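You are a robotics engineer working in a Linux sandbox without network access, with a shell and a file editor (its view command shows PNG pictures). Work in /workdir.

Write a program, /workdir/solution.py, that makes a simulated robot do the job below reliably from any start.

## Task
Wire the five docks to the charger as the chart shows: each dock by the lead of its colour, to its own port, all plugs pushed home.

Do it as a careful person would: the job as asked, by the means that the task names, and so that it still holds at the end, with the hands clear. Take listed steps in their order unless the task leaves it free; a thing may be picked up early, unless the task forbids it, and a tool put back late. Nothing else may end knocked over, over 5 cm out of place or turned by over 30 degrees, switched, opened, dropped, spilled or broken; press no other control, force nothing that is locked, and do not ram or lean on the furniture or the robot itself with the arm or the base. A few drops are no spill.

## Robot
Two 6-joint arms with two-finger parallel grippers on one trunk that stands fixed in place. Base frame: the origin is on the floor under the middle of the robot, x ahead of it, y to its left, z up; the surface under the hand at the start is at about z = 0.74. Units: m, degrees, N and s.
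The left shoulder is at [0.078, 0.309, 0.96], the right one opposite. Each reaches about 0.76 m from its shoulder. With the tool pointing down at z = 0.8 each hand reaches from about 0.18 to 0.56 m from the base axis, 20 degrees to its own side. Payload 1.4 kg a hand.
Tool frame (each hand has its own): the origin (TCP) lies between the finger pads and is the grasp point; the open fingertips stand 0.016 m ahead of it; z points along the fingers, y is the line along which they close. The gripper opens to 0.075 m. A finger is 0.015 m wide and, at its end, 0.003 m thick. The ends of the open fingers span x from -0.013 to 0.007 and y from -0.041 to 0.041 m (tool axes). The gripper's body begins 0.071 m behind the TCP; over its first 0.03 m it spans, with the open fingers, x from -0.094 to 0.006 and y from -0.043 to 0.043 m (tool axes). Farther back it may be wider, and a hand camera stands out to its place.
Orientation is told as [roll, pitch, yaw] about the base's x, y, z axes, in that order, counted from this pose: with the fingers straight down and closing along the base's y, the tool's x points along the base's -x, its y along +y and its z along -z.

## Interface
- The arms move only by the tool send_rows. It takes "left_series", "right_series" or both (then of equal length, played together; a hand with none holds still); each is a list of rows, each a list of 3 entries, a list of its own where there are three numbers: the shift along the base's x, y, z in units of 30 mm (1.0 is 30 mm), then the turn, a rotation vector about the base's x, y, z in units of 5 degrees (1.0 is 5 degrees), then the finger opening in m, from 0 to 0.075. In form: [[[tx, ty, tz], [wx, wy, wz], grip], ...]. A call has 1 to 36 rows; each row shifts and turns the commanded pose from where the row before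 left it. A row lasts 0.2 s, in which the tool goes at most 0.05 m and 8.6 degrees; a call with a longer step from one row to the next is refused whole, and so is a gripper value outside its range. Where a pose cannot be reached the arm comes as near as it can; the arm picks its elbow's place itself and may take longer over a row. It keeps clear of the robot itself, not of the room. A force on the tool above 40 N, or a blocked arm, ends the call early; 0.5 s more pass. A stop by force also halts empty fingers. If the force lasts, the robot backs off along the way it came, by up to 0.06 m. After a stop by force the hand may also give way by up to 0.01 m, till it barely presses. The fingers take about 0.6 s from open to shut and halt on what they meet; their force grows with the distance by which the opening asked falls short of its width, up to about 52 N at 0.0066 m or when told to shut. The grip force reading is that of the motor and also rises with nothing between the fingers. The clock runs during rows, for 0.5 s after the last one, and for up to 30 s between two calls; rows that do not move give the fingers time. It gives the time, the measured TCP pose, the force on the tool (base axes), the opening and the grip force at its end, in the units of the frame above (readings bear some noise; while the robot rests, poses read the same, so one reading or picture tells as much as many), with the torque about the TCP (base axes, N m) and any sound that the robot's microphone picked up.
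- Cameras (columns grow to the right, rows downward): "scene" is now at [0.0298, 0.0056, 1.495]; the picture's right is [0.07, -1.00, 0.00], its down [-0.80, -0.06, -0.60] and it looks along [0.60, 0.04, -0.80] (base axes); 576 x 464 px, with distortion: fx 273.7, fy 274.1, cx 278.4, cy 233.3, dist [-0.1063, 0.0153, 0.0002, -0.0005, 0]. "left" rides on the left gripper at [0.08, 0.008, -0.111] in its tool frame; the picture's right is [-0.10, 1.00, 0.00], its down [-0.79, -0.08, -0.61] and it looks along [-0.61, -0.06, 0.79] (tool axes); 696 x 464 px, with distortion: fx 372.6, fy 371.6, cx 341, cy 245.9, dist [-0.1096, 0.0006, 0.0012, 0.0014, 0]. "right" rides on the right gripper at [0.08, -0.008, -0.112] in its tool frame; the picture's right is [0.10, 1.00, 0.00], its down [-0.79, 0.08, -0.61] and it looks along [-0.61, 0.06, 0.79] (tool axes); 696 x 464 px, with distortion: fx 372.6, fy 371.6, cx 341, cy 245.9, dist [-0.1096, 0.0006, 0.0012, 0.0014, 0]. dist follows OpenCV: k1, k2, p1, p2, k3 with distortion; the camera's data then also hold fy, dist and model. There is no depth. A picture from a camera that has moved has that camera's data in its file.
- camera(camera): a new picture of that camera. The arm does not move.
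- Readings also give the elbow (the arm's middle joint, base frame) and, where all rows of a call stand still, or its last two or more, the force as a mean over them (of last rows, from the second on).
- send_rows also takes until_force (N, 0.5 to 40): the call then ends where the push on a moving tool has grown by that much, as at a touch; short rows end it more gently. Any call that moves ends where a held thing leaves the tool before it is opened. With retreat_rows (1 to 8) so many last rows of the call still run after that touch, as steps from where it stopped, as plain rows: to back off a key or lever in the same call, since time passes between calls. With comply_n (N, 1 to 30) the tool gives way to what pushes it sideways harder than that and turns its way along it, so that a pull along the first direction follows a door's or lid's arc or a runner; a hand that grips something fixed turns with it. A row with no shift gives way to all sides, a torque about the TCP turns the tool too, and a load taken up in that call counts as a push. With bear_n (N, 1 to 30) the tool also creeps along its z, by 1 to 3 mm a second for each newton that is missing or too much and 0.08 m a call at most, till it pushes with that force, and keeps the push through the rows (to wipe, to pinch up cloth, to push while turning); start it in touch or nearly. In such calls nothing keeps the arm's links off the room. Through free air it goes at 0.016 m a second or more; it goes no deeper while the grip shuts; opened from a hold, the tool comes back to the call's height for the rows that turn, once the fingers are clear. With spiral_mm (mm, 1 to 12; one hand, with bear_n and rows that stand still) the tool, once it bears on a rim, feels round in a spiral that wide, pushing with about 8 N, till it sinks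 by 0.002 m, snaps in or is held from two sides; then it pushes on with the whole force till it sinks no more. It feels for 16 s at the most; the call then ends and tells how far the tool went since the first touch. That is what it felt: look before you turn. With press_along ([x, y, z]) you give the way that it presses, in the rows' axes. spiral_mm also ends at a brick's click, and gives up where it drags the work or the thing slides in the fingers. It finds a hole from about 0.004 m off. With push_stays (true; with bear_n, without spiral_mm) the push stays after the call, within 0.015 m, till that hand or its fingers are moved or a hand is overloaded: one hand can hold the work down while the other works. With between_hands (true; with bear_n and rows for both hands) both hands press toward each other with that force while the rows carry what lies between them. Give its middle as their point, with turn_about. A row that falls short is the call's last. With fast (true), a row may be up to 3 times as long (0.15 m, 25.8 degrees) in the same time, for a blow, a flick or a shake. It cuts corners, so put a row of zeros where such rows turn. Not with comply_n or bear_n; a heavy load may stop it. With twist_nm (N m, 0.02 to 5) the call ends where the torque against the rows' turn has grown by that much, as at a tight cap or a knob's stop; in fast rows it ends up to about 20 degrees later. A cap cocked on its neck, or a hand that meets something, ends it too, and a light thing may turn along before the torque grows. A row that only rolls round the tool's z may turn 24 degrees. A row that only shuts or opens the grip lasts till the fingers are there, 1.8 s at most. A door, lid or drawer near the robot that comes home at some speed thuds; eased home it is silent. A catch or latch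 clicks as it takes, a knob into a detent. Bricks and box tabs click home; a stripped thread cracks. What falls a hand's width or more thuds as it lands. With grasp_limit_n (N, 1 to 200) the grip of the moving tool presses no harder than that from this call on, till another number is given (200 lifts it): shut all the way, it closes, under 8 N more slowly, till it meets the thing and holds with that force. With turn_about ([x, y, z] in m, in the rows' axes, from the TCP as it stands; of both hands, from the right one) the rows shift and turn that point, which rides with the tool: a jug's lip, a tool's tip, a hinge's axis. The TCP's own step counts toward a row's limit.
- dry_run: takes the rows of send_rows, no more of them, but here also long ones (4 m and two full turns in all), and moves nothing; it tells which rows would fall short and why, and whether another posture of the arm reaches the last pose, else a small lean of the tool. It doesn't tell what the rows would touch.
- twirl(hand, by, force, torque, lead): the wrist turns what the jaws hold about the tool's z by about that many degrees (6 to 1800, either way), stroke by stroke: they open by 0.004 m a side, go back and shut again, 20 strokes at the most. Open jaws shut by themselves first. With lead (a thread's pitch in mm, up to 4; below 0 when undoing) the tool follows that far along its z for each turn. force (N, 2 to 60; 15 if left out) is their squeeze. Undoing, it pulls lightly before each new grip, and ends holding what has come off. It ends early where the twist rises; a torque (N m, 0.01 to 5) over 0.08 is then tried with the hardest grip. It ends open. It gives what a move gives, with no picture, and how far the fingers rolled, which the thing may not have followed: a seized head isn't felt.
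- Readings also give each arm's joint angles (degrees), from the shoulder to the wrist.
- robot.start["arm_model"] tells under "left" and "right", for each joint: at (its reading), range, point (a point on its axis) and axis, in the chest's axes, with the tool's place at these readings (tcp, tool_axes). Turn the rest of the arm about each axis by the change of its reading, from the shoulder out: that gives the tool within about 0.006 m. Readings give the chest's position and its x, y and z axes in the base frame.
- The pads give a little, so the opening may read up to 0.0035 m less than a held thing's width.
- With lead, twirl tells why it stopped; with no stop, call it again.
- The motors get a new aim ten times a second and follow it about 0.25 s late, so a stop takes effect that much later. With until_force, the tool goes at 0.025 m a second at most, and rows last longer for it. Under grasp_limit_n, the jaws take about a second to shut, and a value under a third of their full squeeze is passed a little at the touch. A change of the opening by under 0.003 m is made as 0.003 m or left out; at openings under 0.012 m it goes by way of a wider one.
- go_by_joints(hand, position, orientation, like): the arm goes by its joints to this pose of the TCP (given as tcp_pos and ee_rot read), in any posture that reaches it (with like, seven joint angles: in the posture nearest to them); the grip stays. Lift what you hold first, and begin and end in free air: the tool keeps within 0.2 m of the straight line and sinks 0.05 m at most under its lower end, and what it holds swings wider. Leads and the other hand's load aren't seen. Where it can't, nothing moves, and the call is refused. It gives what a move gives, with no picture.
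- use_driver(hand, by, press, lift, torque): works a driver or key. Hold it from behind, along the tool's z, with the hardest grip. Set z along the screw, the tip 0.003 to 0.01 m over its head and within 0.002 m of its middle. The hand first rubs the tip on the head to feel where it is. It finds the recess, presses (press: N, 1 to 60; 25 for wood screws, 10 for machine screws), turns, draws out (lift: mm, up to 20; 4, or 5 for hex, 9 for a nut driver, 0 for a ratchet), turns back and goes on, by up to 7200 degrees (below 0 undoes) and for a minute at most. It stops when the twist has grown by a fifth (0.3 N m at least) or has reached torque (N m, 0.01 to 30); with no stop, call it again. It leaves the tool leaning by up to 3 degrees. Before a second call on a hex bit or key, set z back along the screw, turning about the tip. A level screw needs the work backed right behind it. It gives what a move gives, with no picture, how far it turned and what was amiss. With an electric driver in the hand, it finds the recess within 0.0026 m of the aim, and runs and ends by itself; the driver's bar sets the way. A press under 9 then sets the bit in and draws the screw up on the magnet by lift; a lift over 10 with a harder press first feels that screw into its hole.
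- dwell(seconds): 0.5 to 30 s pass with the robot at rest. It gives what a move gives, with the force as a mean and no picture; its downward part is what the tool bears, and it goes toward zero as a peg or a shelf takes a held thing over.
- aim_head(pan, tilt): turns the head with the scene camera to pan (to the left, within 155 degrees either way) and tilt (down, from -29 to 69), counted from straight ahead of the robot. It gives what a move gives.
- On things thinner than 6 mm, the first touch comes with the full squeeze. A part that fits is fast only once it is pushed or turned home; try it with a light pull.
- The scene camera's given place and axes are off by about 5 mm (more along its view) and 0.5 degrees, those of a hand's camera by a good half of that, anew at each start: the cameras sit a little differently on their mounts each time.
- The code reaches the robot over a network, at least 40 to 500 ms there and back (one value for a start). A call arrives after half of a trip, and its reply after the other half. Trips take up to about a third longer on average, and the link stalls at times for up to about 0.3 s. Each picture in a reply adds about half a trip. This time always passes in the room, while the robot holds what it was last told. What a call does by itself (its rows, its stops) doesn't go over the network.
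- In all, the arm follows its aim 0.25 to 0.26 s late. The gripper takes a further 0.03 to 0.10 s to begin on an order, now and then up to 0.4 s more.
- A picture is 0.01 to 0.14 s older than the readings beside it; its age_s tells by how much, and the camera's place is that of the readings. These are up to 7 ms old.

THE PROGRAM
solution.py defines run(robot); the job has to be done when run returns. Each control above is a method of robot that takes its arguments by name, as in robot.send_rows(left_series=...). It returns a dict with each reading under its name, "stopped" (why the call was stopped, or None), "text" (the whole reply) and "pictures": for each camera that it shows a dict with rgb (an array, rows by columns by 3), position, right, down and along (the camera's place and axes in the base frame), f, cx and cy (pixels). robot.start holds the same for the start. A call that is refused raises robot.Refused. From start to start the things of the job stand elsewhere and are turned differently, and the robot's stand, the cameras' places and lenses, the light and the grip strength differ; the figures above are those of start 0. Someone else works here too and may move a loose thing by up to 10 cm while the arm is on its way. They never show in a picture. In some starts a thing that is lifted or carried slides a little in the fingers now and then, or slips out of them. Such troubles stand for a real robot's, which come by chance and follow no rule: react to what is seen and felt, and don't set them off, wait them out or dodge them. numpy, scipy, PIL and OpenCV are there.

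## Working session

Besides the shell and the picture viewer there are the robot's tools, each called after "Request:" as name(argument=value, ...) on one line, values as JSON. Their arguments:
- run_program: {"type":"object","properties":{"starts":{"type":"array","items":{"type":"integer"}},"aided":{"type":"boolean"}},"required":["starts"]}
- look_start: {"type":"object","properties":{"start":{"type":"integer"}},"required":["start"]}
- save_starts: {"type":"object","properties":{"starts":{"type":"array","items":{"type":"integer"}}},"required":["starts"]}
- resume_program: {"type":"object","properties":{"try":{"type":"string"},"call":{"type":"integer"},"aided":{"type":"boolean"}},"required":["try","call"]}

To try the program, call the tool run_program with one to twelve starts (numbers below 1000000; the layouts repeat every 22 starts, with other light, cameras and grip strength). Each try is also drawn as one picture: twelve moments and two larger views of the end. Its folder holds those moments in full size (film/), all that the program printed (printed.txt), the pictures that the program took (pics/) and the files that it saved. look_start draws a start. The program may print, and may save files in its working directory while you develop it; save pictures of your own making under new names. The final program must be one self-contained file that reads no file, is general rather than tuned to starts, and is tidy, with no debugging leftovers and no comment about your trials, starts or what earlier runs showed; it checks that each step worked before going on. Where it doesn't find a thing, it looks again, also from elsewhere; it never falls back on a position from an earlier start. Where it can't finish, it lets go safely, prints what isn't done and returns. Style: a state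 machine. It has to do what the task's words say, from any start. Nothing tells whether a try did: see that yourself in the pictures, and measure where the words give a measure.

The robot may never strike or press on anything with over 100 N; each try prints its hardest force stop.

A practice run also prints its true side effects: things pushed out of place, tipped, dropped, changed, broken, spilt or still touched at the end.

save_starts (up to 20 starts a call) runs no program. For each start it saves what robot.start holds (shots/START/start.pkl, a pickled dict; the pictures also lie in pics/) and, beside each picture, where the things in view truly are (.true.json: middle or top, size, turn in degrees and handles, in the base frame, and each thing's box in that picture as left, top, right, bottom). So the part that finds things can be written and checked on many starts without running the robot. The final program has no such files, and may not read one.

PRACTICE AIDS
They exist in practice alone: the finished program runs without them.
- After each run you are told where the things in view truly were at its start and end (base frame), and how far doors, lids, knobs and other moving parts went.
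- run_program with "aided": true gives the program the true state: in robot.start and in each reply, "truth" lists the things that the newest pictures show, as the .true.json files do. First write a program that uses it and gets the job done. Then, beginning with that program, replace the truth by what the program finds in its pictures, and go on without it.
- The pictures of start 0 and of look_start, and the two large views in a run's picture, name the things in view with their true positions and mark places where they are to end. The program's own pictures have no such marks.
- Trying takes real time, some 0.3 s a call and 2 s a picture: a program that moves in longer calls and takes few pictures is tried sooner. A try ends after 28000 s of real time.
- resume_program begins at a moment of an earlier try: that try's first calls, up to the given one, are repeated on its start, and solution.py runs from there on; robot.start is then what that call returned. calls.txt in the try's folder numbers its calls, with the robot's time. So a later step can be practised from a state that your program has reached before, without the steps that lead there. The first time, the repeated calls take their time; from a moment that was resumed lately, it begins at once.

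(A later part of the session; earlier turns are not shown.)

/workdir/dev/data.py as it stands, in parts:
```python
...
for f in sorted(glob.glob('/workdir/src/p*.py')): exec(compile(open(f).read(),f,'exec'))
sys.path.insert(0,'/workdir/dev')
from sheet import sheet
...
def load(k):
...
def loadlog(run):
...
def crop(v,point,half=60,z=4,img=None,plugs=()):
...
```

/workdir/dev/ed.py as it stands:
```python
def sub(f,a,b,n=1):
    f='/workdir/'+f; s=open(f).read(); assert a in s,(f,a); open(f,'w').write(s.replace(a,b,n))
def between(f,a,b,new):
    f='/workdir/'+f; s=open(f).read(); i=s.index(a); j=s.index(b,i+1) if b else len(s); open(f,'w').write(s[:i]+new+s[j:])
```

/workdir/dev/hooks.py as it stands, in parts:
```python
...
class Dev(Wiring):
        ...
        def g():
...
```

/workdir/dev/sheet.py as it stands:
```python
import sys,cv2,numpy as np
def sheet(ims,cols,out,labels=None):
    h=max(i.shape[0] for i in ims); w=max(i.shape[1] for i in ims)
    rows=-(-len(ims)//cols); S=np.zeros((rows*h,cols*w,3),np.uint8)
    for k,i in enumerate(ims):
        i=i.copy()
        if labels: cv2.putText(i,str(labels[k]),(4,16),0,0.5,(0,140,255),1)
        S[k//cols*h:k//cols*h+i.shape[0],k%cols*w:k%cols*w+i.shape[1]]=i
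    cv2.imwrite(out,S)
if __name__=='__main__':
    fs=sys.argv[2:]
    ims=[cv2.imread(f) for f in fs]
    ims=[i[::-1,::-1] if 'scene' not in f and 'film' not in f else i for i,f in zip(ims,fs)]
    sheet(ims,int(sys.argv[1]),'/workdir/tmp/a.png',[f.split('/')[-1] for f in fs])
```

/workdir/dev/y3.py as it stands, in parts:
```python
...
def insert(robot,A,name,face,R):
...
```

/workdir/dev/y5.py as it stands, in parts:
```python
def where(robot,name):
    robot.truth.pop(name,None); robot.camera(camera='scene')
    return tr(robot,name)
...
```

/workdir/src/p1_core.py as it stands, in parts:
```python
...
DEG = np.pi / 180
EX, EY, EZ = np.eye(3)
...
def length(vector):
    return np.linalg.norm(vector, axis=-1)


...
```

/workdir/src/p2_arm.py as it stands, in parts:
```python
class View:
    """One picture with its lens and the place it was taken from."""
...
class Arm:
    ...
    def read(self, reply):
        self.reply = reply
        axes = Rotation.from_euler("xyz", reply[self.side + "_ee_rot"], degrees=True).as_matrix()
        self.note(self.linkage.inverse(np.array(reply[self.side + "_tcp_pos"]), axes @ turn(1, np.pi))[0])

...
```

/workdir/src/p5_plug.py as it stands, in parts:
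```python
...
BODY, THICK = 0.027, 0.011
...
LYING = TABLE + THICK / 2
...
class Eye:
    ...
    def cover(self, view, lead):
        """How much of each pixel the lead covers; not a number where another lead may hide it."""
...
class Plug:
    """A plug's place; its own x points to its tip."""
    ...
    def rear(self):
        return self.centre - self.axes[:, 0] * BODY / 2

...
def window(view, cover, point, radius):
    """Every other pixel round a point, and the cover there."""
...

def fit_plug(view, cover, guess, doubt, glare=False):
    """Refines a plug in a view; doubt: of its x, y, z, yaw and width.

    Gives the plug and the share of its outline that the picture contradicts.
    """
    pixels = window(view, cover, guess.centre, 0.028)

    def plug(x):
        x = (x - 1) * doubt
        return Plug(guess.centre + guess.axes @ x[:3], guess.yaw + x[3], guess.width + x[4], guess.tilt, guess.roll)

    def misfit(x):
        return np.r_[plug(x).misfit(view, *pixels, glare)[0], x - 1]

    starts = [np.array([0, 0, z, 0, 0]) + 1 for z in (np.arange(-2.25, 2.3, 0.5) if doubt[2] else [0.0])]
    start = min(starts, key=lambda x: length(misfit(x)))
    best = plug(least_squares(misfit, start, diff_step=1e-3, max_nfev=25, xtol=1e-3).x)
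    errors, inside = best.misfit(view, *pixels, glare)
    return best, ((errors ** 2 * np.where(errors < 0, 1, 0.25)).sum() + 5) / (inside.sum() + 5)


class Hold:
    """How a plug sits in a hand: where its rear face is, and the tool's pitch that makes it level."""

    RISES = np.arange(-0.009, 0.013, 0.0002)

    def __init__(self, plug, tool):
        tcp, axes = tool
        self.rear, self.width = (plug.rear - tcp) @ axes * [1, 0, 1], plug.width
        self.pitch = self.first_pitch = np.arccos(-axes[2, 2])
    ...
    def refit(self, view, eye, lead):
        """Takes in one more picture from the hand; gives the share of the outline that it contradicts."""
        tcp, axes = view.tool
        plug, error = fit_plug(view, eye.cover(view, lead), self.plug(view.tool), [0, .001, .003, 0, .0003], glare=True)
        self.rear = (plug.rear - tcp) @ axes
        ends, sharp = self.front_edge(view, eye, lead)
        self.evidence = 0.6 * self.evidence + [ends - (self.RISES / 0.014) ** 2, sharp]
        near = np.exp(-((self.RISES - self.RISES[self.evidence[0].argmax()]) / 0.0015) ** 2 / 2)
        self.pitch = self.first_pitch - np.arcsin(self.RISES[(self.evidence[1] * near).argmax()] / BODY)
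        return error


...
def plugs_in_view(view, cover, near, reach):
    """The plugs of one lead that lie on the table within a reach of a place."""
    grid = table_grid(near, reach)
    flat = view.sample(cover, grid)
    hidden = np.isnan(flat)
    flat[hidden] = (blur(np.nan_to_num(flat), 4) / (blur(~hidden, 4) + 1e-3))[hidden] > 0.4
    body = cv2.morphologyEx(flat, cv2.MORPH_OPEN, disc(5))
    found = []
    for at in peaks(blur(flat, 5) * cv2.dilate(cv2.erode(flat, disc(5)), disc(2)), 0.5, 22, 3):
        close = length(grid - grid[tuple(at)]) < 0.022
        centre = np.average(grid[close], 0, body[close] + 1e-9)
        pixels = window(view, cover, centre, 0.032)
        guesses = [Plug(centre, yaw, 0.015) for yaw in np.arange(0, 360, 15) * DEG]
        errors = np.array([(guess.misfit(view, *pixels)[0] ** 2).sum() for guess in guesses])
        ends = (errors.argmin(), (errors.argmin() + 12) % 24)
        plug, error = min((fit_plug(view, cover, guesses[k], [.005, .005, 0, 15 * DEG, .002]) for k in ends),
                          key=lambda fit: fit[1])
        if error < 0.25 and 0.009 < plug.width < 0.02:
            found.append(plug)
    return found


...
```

View /workdir/tmp/a.png

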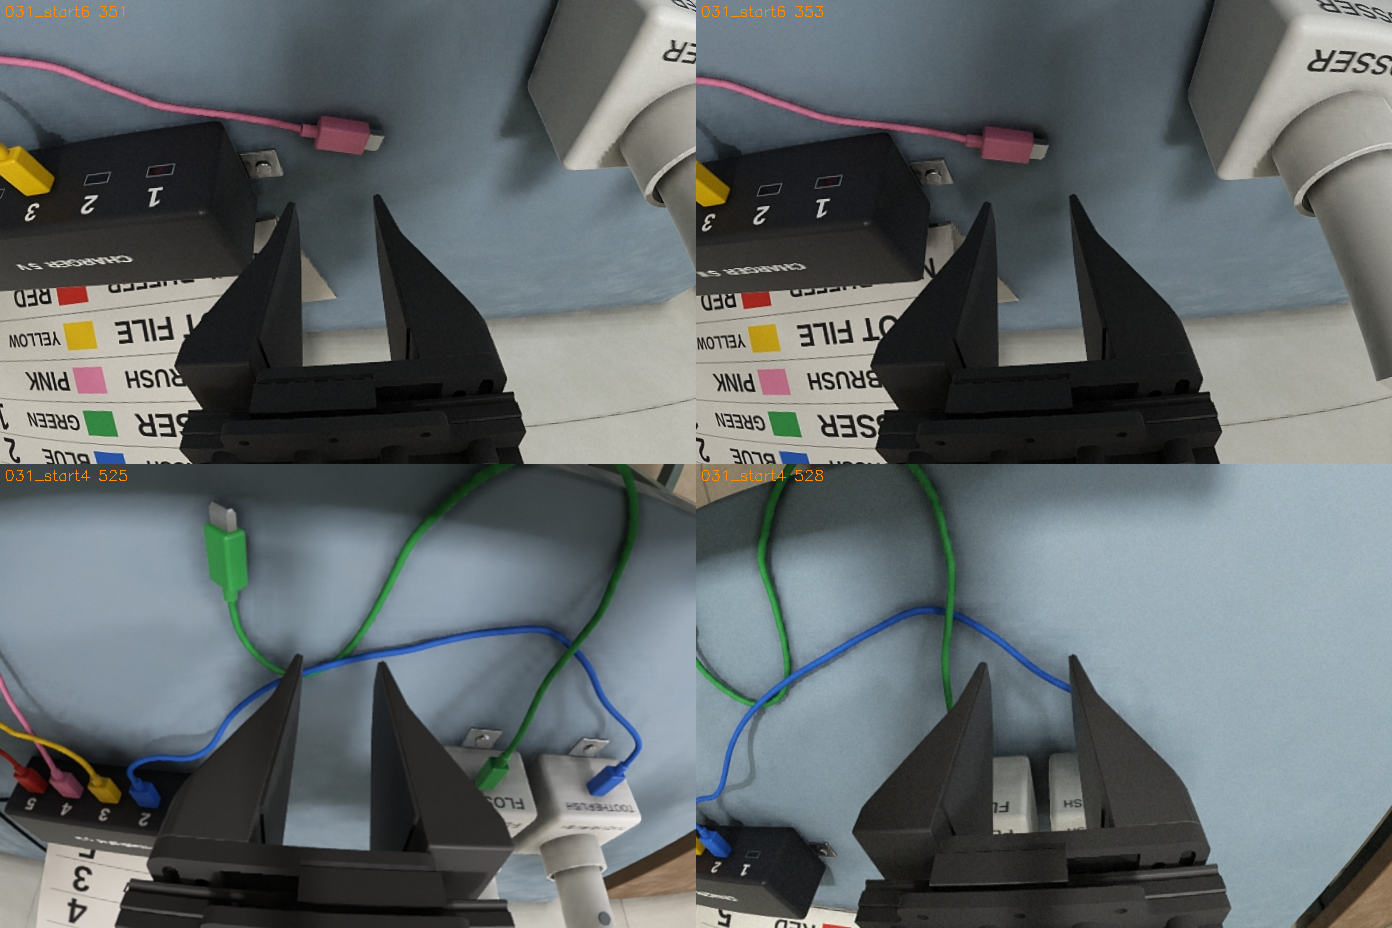

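```bash
cd /workdir && cp -r src tmp/src_031 && cat > tmp/e1.py <<'E'
import sys; sys.path.insert(0,'/workdir/dev')
from ed import *
between('src/p5_plug.py','def fit_plug(','class Hold:','''def fit_plug(view, cover, guess, doubt, glare=False):
    """Refines a plug in a view; doubt: of its x, y, z, yaw, width and tilt about its front edge.

    Gives the plug and the share of its outline that the picture contradicts.
    """
    pixels = window(view, cover, guess.centre, 0.028)

    def plug(x):
        x = (x - 1) * doubt
        new = Plug(guess.centre, guess.yaw + x[3], guess.width + x[4], guess.tilt + x[5], guess.roll)
        new.centre += guess.axes @ (x[:3] - EZ * np.sin(x[5]) * BODY / 2)
        return new

    def misfit(x):
        return np.r_[plug(x).misfit(view, *pixels, glare)[0], x - 1]

    rises = np.arange(-2.25, 2.3, 0.5) if doubt[2] else [0.0]
    tilts = [0, -1, -2, -3] if doubt[5] else [0]
    start = min((np.array([0, 0, z, 0, 0, tilt]) + 1 for z in rises for tilt in tilts), key=lambda x: length(misfit(x)))
    best = plug(least_squares(misfit, start, diff_step=1e-3, max_nfev=25, xtol=1e-3).x)
    errors, inside = best.misfit(view, *pixels, glare)
    return best, ((errors ** 2 * np.where(errors < 0, 1, 0.25)).sum() + 5) / (inside.sum() + 5)


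''')
sub('src/p5_plug.py','[0, .001, .003, 0, .0003]','[0, .001, .003, 0, .0003, 0]')
sub('src/p5_plug.py','[.005, .005, 0, 15 * DEG, .002]','[.005, .005, 0, 15 * DEG, .002, 0]')
E
python3 tmp/e1.py; cat > tmp/v3.py <<'E'
exec(open('/workdir/dev/data.py').read())
R=[]
for run in ['030_start1','030_start15','030_start3','030_start8']+['031_start%d'%k for k in (0,2,4,5,6,7)]:
    D=loadlog(run)
    for r in D['log']:
        if r['what']=='low' and r['truth']:
            v=r['view']; pitch=np.arccos(-v.tool[1][2,2])/DEG
            if pitch<33: continue
            v.arm=None
            R.append((run,r['n'],v,D['eye'][r['side']].cover(v,r['lead']),r['guess'],r['truth'],r['kind']))
pickle.dump([(a,b,v.__dict__,c,g.__dict__,t,k) for a,b,v,c,g,t,k in R],open('/workdir/tmp/low.pkl','wb'))
print(len(R))
E
python3 tmp/v3.py; cat > tmp/v4.py <<'E'
exec(open('/workdir/dev/data.py').read())
R=pickle.load(open('/workdir/tmp/low.pkl','rb'))
out=[]
for run,n,vd,c,gd,t,k in R:
    v=View.__new__(View); v.__dict__.update(vd); g=Plug.__new__(Plug); g.__dict__.update(gd)
    p0,e0=fit_plug(v,c,g,np.array([.0003,.005,.002,3*DEG,.001,0]),glare=True)
    p,e=fit_plug(v,c,g,np.array([.0003,.005,.002,3*DEG,.001,8*DEG]),glare=True)
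    q,f=fit_plug(v,c,g,np.array([.0003,.005,.002,3*DEG,.001,8*DEG]),glare=False)
    out.append([t['tilt']-90,p.tilt/DEG,q.tilt/DEG,(p0.rear[2]-LYING)*1e3,(p.rear[2]-LYING)*1e3,(q.rear[2]-LYING)*1e3,e0*100,e*100,f*100,(t['centre'][2]-LYING)*1e3,int(run.split('start')[1]),n])
out=np.array(out); out=out[np.argsort(out[:,0])]
np.set_printoptions(threshold=100000)
print(out[(out[:,0]<-3.5)|(abs(out[:,1])>6)|(out[:,7]>15)].round(1))
m=abs(out[:,0])<=3; print(m.sum(),out[m].mean(0).round(1),out[m].std(0).round(1),sep='\n')
E
time python3 tmp/v4.py
```

```text
111
[[ -27.   -26.1  -25.3    4.    17.3   16.7  168.9   43.9   33.1    6.5    2.   391. ]
 [ -23.   -15.4  -18.4    9.5   10.1    9.8   18.6   13.3   13.1   41.5    7.   724. ]
 [ -23.   -12.7  -16.2    9.3   10.4    9.9   22.4   15.1   15.2   45.5    7.   772. ]
 [ -22.   -11.5  -17.4    9.    10.     9.6   22.7   14.8   15.6   46.5    7.   872. ]
 [ -21.   -24.4  -19.6    9.4   10.1   10.1   20.6   21.5   19.3   43.5    7.   958. ]
 [ -21.   -17.9  -19.3   -4.1   12.7   12.4  138.9   18.1   18.6    4.5    2.   371. ]
 [ -19.   -15.5  -20.4    8.2    8.7    8.7   15.8   15.7    9.8   43.5    7.   625. ]
 [  -8.    11.8    1.6    1.3    4.9    1.9   22.8    3.3   11.8   42.5    8.    78. ]
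 [  -7.     9.9   -6.2    3.9    3.6    3.4    6.4    1.9   10.4   41.5    5.   263. ]
 [  -7.     9.3    0.2    3.5    3.2    0.6    6.1    2.    14.7   41.5    5.  1017. ]
 [  -7.     9.7   -0.1    4.2    4.1    1.4    6.7    2.1   13.7   39.5    5.   364. ]
 [  -7.     4.8   -3.1    1.3    2.1   -0.2    6.5    1.9   10.4   41.5    3.   105. ]
 [  -7.    10.2   -0.1    4.1    3.8    0.9    6.6    1.9   16.3   43.5    5.   907. ]
 [  -7.     8.5   -1.     3.6    3.3    0.6    5.4    1.7   13.2   40.5    5.   573. ]
 [  -7.     6.8   -5.3    3.6    3.5    2.6    4.8    1.8   10.8   42.5    5.   674. ]
 [  -7.     8.7   -0.     3.1    3.     0.5    5.9    1.7   12.8   40.5    5.   778. ]
 [  -7.     8.1   -0.8    3.3    3.2    0.7    5.8    1.8   13.1   42.5    5.   466. ]
 [  -6.     9.    -8.6   -2.4   -3.6    3.6   23.8   31.7    3.1   43.5    4.   291. ]
 [  -5.     9.9    1.2    3.5    3.1    1.3    6.2    2.     8.7   44.5    2.   247. ]
 [  -4.    14.8  -16.5    4.5    3.6    4.4    7.6    2.1   14.    44.5    0.   310. ]
 [  -4.     5.3    0.6    1.5    2.5    1.2    7.2    2.1    5.4   42.5   15.   105. ]
 [  -4.     7.1    1.3    1.5    2.9    1.3   10.9    2.2    7.    41.5    2.    76. ]
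 [  -3.     9.7   -0.7    3.9    3.5    2.9    5.5    1.9    5.9   38.5    6.   460. ]
 [  -3.     6.4    1.3    1.6    2.3    1.     7.1    2.1    5.2   41.5    5.   109. ]
 [  -3.     8.5    2.6    3.6    3.8    2.2    7.5    2.3    6.8   40.5    0.   106. ]
 [  -3.    17.3    2.1   -4.    -7.9    2.1   19.8    9.6    6.5   39.5    2.   358. ]
 [  -3.     6.6   -0.6    3.2    3.2    2.3    4.4    1.5    5.2   39.5    7.   510. ]
 [  -3.    32.6   -1.    -4.7  -10.6    3.9   48.1   44.9   16.     2.5    4.   428. ]
 [  -2.     6.5    1.9   -2.4   -3.5    1.     2.6    3.1    1.2   42.5    2.   228. ]
 [  -2.     8.2    2.2    2.4    2.5    0.9    6.8    2.2    6.4   40.5    0.   291. ]
 [   0.     6.9    3.1    2.5    3.9    3.1    9.9    2.4    4.1   41.5    2.   468. ]
 [   0.     6.9    1.8    2.4    2.2    1.1    4.5    1.9    5.2   39.5    3.   274. ]
 [   0.     9.3    4.5    3.5    4.2    3.     9.6    2.5    5.4   40.5    1.   321. ]
 [   0.     6.6    2.     2.4    2.6    1.6    4.7    1.8    4.8   39.5    2.   446. ]
 [   0.     8.2    3.6    1.7    2.6    1.5    9.     2.3    4.9   41.5    0.   341. ]
 [   0.     7.8    2.3    3.6    3.5    2.7    5.3    1.9    4.1   37.5    2.   291. ]
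 [   0.     7.     2.3    3.3    3.2    2.3    5.1    2.4    4.3   39.5    0.   172. ]
 [   0.     7.1    9.6   -1.8   -2.5   -1.7   31.4   34.3   14.1    2.5    4.   395. ]
 [   0.     0.6    6.2    0.9    1.1    2.8   38.3   38.4   16.9    3.5    7.   579. ]
 [   1.     9.8    1.5    2.4    2.1    1.7    5.4    1.8    4.4   43.5    0.   363. ]
 [   1.     7.1    3.1    3.7    3.6    2.9    4.4    1.6    3.2   39.5    0.   191. ]
 [   1.     8.     2.1   -0.1   -0.1   -1.1    5.2    1.7    5.1   58.5    0.   211. ]
 [   1.    12.4    0.5    4.1    3.4    3.4    6.5    2.2    5.5   41.5    3.   340. ]
 [   1.    14.4   24.7    0.6   -1.9   -1.4   34.    35.    14.     7.5    7.   559. ]]
89
[ -0.3   4.5   0.9   1.4   1.4   1.3   5.5   3.6   3.7  38.2   5.1 286.5]
[  1.    4.4   3.4   1.4   2.1   1.1   7.6   7.6   3.7   8.7   4.2 135.7]
real	1m56.458s
user	3m2.572s
sys	0m1.218s
```

```bash
cd /workdir && cat > tmp/v5.py <<'E'
exec(open('/workdir/dev/data.py').read())
out=[]; ims=[]; lab=[]
for run in ['030_start1','030_start15','030_start3','030_start8']+['031_start%d'%k for k in (0,2,4,6,7)]:
    D=loadlog(run)
    for r in D['log']:
        if r['what']=='home' and r['truth'] and abs(r['truth']['centre'][2]-0.774)<0.008:
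            v=r['view']; c=D['eye'][r['side']].cover(v,r['lead']); g=r['guess']; t=r['truth']
            row=[int(run.split('start')[1]),r['n'],r['kind']=='flat',(round((r['socket'][0]-0.015)/.05)*.05+.015 if r['kind']=='flat' or r['lead']==2 else round((r['socket'][0]-0.035)/.05)*.05+.035)*1e3-14-t['centre'][0]*1e3,t['tilt']-90]
            for d,gl in (([.003,.001,0,0,0,0],True),([.003,.001,0,0,0,0],False),([.003,.001,0,0,0,5*DEG],False),([.003,.001,0,3*DEG,.0005,5*DEG],False)):
                p,e=fit_plug(v,c,g,np.array(d),glare=gl); row+=[(g.centre[0]-p.centre[0])*1e3,p.tilt/DEG,e*100]
            out.append(row)
            if row[3]>2 or len(ims)<3: ims.append(crop(v,g.centre,40,4,plugs=[(g,(255,255,255))])); lab.append('%d %d'%tuple(row[:2]))
out=np.array(out,float); np.set_printoptions(threshold=100000)
print(out[out[:,3]>2].round(1)); m=out[:,3]<=2; print(m.sum(),out[m].mean(0).round(1),out[m].std(0).round(1),out[m].max(0).round(1),out[m].min(0).round(1),sep='\n')
sheet(ims,4,'/workdir/tmp/a.png',lab)
E
time python3 tmp/v5.py
```

```text
[[  3.  368.    0.    3.    3.    1.3   0.    6.2   2.1   0.    2.8   2.3  -1.1   2.7   2.4  -1.2   2.3]
 [  0.  231.    1.    4.   -2.    2.4   0.   10.2   2.9   0.    3.9   3.4  -2.6   3.7   3.   -0.7   3.2]
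 [  0.  233.    1.    4.   -2.    0.9   0.    7.1   1.3   0.    2.4   1.8  -4.3   2.    1.7  -3.1   1.9]
 [  0.  384.    1.    4.   -2.    2.9   0.    8.6   2.9   0.    3.4   3.7  -3.9   2.9   3.2  -1.4   2.7]
 [  0.  386.    1.    4.   -2.    2.6   0.    8.6   2.8   0.    3.6   3.4  -2.5   3.4   3.1  -1.2   3. ]
 [  0.  388.    1.    4.   -2.    2.    0.    8.2   2.5   0.    2.4   3.   -4.    2.2   2.9  -2.7   2. ]]
75
[  5.  463.7   0.5   0.3   0.1  -0.2   0.    5.7  -0.    0.    2.9   0.2  -1.2   2.8   0.2  -0.9   2.2]
[ 4.6 84.7  0.5  0.5  1.1  0.4  0.   3.4  0.5  0.   2.5  0.7  1.8  2.4  0.8  1.8  1.4]
[ 15.  614.    1.    2.    2.    0.7   0.   15.2   1.    0.   11.5   2.2   2.8  11.4   1.3   5.6   6.5]
[  0.  359.    0.    0.   -3.   -1.4   0.    2.5  -1.3   0.    0.9  -1.4  -9.3   0.8  -1.8  -4.4   0.9]
real	0m37.315s
user	0m52.577s
sys	0m0.575s
```

View /workdir/tmp/a.png

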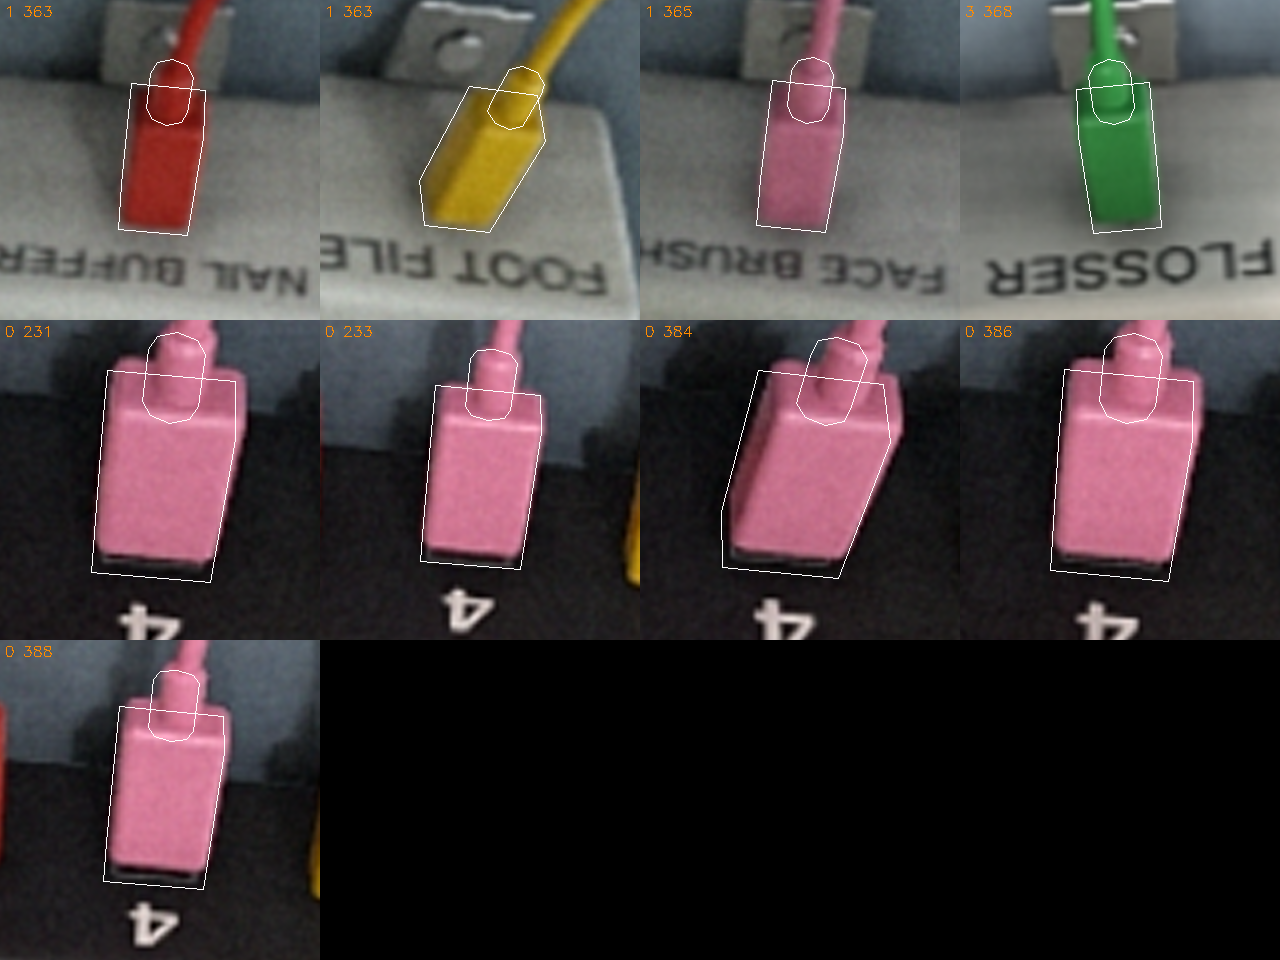

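```bash
cd /workdir && ls runs/030_start3; python3 dev/brief.py 030_start3 -v | grep -E '^G' | cut -c1-1200; cat > tmp/v6.py <<'E'
exec(open('/workdir/dev/data.py').read())
for run in ['030_start1','030_start15','030_start3','030_start8']+['031_start%d'%k for k in (0,2,4,6,7)]:
    D=pickle.load(open(f'/workdir/runs/{run}/log.pkl','rb'))
    h=[r for r in D['log'] if r['what']=='head'][-1]['all']
    print(run,[(k.split()[0][0]+k.split()[1][0],h[k]['centre'][0],h[k]['tilt']-90) for k in sorted(h) if 'plug' in k])
E
python3 tmp/v6.py
```

```text
calls.txt
film
film.png
log.pkl
pics
printed.txt
say.txt
solution.py
Gf #121 at [0.29 0.234] yaw 92 w 16.2 |err [-0 -2 0] yaw -0 ttilt 0 plan#124 grip left 0 stage [0.3 0.66] 90 tow grasp#124 low 0.01 at [0.289 0.234] yaw 91 w 17.0 |err [-2 -2 -38] yaw -1 ttilt 0 width 0.016 set_aside#130 choose#134
Gs #291 at [0.314 0.168] yaw -90 w 12.2 |err [3 2 0] yaw 0 ttilt 0 plan#293 grip left 43 grasp#293 low 0.06 at [0.313 0.168] yaw -89 w 13.0 |err [3 4 -36] yaw -0 ttilt 0 width 0.0121 carry#299 hold #301 0.11 [10.6 0.2 4.3] lp 54 tilt -11 true 1 align#301 hold #304 0.17 [10.1 0.2 4] lp 55 tilt -1 true 11 miss [-0 2.9] true [2 -1 9.4] shift [-0 0.2] score 0.70 hold #307 0.17 [10.2 0.2 4.1] lp 55 tilt -2 true 11 miss [0.4 1] true [2 0 8.4] shift [-0.3 0.3] score 0.70 push#307 hold #309 0.17 [10.3 0.3 4.2] lp 55 tilt -3 true 10 miss [0.1 -2.7] true [1 -1 5] shift [0.2 0.1] score 0.75 align#309 hold #312 0.17 [10.1 0.2 4] lp 55 tilt -2 true 11 miss [0.5 3] true [2 0 10.4] shift [-0 0.5] score 0.69 hold #315 0.17 [10.3 0.2 4.2] lp 55 tilt -2 true 11 miss [-0.2 -1.9] true [2 -0.6 5.4] shift [-0.1 0.3] score 0.75 hold #318 0.17 [10.2 0.3 4.1] lp 55 tilt -2 true 11 miss [-1.3 -1.2] true [2 -2 6.4] shift [-0.2 0.4] score 0.75 hold #321 0.17 [10.2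 0.3 4.1] lp 55 tilt -2 true 11 miss [1.1 1.4] true [2 0 8.4] shift [-0.1 0.3] score 0.68 hold #324 0.17 [10.2 0.2 4.1] lp 55 tilt -2 true 11 miss [-0.9 -1.2] true [2 -1 6.4] shift [-0 0.4] score 0.77 push#324 hold #326 0.17 [10.3 0.2 4.2] lp 44 tilt
Gf #332 at [0.301 0.677] yaw 45 w 16.5 |err [1 0 -1] yaw 0 ttilt 0 plan#334 grip left 43 grasp#334 low 0.06 at [0.301 0.677] yaw 44 w 17.0 |err [-2 -2 -37] yaw -1 ttilt 1 width 0.016 carry#340 hold #343 0.08 [10.1 0.2 5.5] lp 42 tilt 1 true 0 align#343 hold #346 0.08 [10.1 0.1 5.6] lp 42 tilt 1 true 0 miss [-1.6 3.5] true [0 -2 3] shift [-0.4 -0] score 0.89 hold #349 0.08 [10.2 0.1 5.6] lp 42 tilt 0 true -1 miss [-1 0.1] true [0 -1 -0.4] shift [-0.1 0.1] score 0.84 push#349 hold #351 0.08 [10.2 0.1 5.6] lp 42 tilt 1 true 0 miss [0.2 1] true [5 0 0] shift [-0.6 -0.3] score 0.89 *snap release#352 choose#355 inspect#357 Rs 0.06 0.2 Ys 0.05 0.4 Ps 0.06 -0.5 Rf 0.03 0.3 Pf 0.04 -0.2 Yf 0.03 0.0 Bf 0.03 0.3 Gf 0.03 0.3 Gs 0.06 -1.3 Bs 0.15 0.1 choose#368 finish#370 END calls 370 sim 866 real 1052 cpu 63 setbacks 0 seated 10 
030_start1 [('bf', 0.501, 0), ('bs', 0.421, 0), ('gf', 0.501, 2), ('gs', 0.42, -1), ('pf', 0.501, -3), ('ps', 0.501, 0), ('rf', 0.501, -2), ('rs', 0.42, 0), ('yf', 0.501, -1), ('ys', 0.421, 1)]
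030_start15 [('bf', 0.501, -2), ('bs', 0.421, 1), ('gf', 0.501, -1), ('gs', 0.42, 2), ('pf', 0.501, -1), ('ps', 0.501, 1), ('rf', 0.501, 0), ('rs', 0.42, 0), ('yf', 0.501, 0), ('ys', 0.421, 1)]
030_start3 [('bf', 0.501, 0), ('bs', 0.421, 1), ('gf', 0.501, 0), ('gs', 0.418, 3), ('pf', 0.501, 0), ('ps', 0.501, 2), ('rf', 0.501, 0), ('rs', 0.42, 0), ('yf', 0.501, 0), ('ys', 0.421, 0)]
030_start8 [('bf', 0.5, -1), ('bs', 0.421, -1), ('gf', 0.501, -3), ('gs', 0.42, 1), ('pf', 0.501, -2), ('ps', 0.501, 1), ('rf', 0.501, 0), ('rs', 0.42, 0), ('yf', 0.501, 0), ('ys', 0.421, 2)]
031_start0 [('bf', 0.551, 0), ('bs', 0.471, 1), ('gf', 0.551, 1), ('gs', 0.47, 1), ('pf', 0.547, -2), ('ps', 0.551, 1), ('rf', 0.551, 1), ('rs', 0.47, 0), ('yf', 0.551, 0), ('ys', 0.471, 1)]
031_start2 [('bf', 0.551, -2), ('bs', 0.404, -7), ('gf', 0.55, -3), ('gs', 0.469, 1), ('pf', 0.551, 0), ('ps', 0.551, 2), ('rf', 0.551, 0), ('rs', 0.47, 0), ('yf', 0.551, 0), ('ys', 0.471, 0)]
031_start4 [('bf', 0.451, 0), ('bs', 0.371, 1), ('gf', 0.247, 0), ('gs', 0.37, 1), ('pf', 0.451, 1), ('ps', 0.451, 0), ('rf', 0.451, 0), ('rs', 0.369, 0), ('yf', 0.451, 0), ('ys', 0.371, 2)]
031_start6 [('bf', 0.501, 0), ('bs', 0.421, 0), ('gf', 0.501, -1), ('gs', 0.42, 1), ('pf', 0.533, 0), ('ps', 0.501, 1), ('rf', 0.501, -1), ('rs', 0.42, 0), ('yf', 0.501, -1), ('ys', 0.421, 0)]
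031_start7 [('bf', 0.433, -23), ('bs', 0.42, 1), ('gf', 0.298, 0), ('gs', 0.304, 0), ('pf', 0.501, 1), ('ps', 0.501, 1), ('rf', 0.501, 1), ('rs', 0.419, 0), ('yf', 0.501, -1), ('ys', 0.421, 1)]
```

```bash
cd /workdir && cat > tmp/v7.py <<'E'
import pickle
for run,name in [('030_start3','green small plug'),('031_start2','green small plug'),('031_start4','red small plug'),('031_start7','red small plug'),('030_start1','red small plug'),('030_start1','green small plug')]:
    D=pickle.load(open(f'/workdir/runs/{run}/log.pkl','rb'))
    print(run,name,[(r['n'],)+tuple(r['all'][name]['centre'])+(r['all'][name]['yaw'],r['all'][name]['tilt']) for r in D['log'] if r['what']=='head' and name in r['all'] and r['all'][name]['centre'][2]>0.765])
print([ (k,v) for k,v in D['log'][-1].items() if k=='truth'])
E
python3 tmp/v7.py; python3 dev/brief.py 030_start3 -v | grep -E '^Gs' | cut -c1150-2000; cat runs/030_start3/printed.txt | tail -5
```

```text
030_start3 green small plug [(332, 0.418, 0.39, 0.772, -91.0, 95), (357, 0.418, 0.39, 0.773, -89.0, 93), (370, 0.418, 0.39, 0.773, -89.0, 93)]
031_start2 green small plug [(503, 0.469, 0.44, 0.775, -90.0, 88), (531, 0.469, 0.44, 0.774, -89.0, 91), (544, 0.469, 0.44, 0.774, -89.0, 91)]
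031_start4 red small plug [(124, 0.37, -0.48, 0.775, -90.0, 88), (152, 0.37, -0.48, 0.775, -90.0, 88), (166, 0.369, -0.479, 0.774, -92.0, 90), (180, 0.369, -0.479, 0.774, -92.0, 90), (191, 0.369, -0.479, 0.774, -92.0, 90), (217, 0.369, -0.479, 0.774, -92.0, 90), (235, 0.369, -0.479, 0.774, -91.0, 91), (253, 0.369, -0.48, 0.774, -90.0, 92), (271, 0.369, -0.48, 0.774, -88.0, 91), (308, 0.369, -0.479, 0.774, -93.0, 90), (321, 0.369, -0.479, 0.774, -93.0, 90), (359, 0.369, -0.478, 0.774, -95.0, 90), (378, 0.369, -0.478, 0.774, -95.0, 90), (398, 0.369, -0.478, 0.774, -95.0, 90), (409, 0.369, -0.478, 0.774, -95.0, 90), (423, 0.369, -0.478, 0.774, -95.0, 90), (431, 0.369, -0.478, 0.774, -95.0, 90), (442, 0.369, -0.478, 0.774, -95.0, 90), (456, 0.369, -0.478, 0.774, -95.0, 90), (488, 0.369, -0.478, 0.774, -95.0, 90), (510, 0.369, -0.478, 0.774, -95.0, 90), (530, 0.369, -0.478, 0.774, -95.0, 90), (543, 0.369, -0.478, 0.774, -95.0, 90), (549, 0.369, -0.478, 0.774, -95.0, 90), (555, 0.369, -0.478, 0.774, -95.0, 90), (561, 0.369, -0.478, 0.774, -95.0, 90), (567, 0.369, -0.478, 0.774, -95.0, 90), (573, 0.369, -0.478, 0.774, -95.0, 90), (579, 0.369, -0.478, 0.774, -95.0, 90), (585, 0.369, -0.478, 0.774, -95.0, 90), (591, 0.369, -0.478, 0.774, -95.0, 90), (597, 0.369, -0.478, 0.774, -95.0, 90), (603, 0.369, -0.478, 0.774, -95.0, 90), (616, 0.369, -0.478, 0.774, -95.0, 90)]
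031_start7 red small plug [(291, 0.42, -0.38, 0.774, 90.0, 91), (325, 0.42, -0.38, 0.774, 89.0, 91), (347, 0.42, -0.38, 0.774, 89.0, 91), (369, 0.42, -0.38, 0.774, 89.0, 91), (396, 0.42, -0.38, 0.774, 89.0, 91), (442, 0.42, -0.379, 0.774, 88.0, 90), (472, 0.42, -0.379, 0.774, 88.0, 90), (489, 0.42, -0.379, 0.774, 88.0, 90), (521, 0.419, -0.379, 0.774, 88.0, 90), (542, 0.419, -0.379, 0.774, 88.0, 90), (562, 0.419, -0.379, 0.774, 88.0, 90), (582, 0.419, -0.379, 0.774, 88.0, 90), (605, 0.419, -0.379, 0.774, 88.0, 90), (716, 0.419, -0.379, 0.774, 88.0, 90), (764, 0.419, -0.379, 0.774, 88.0, 90), (864, 0.419, -0.379, 0.774, 88.0, 90), (950, 0.419, -0.379, 0.774, 88.0, 90)]
030_start1 red small plug [(86, 0.42, -0.48, 0.774, -90.0, 90), (107, 0.42, -0.48, 0.774, -90.0, 90), (124, 0.42, -0.48, 0.774, -90.0, 90), (141, 0.42, -0.48, 0.774, -90.0, 90), (176, 0.42, -0.48, 0.774, -91.0, 90), (207, 0.42, -0.48, 0.774, -91.0, 90), (238, 0.42, -0.48, 0.774, -91.0, 90), (269, 0.42, -0.48, 0.774, -91.0, 90), (288, 0.42, -0.48, 0.774, -91.0, 90), (313, 0.42, -0.48, 0.774, -91.0, 90), (335, 0.42, -0.48, 0.774, -91.0, 90), (361, 0.42, -0.48, 0.774, -91.0, 90), (374, 0.42, -0.48, 0.774, -91.0, 90)]
030_start1 green small plug [(335, 0.42, 0.29, 0.774, -90.0, 91), (361, 0.42, 0.29, 0.774, -91.0, 89), (374, 0.42, 0.29, 0.774, -91.0, 89)]
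[('truth', {'name': 'green flat plug', 'centre': [0.501, 0.067, 0.774], 'size': [0.017, 0.011, 0.046], 'yaw': 90.0, 'tilt': 92, 'foot_top_z': [0.767, 0.78]})]
7 push#324 hold #326 0.17 [10.3 0.2 4.2] lp 44 tilt 8 true 10 miss [-0.5 1.3] true [2 -1 2] shift [0.3 0.2] score 0.70 *snap release#327 choose#330
the blue lead's dock plug is home
the blue lead's charger plug is home
the green lead's dock plug is home
the green lead's charger plug is home
all five docks are wired
```

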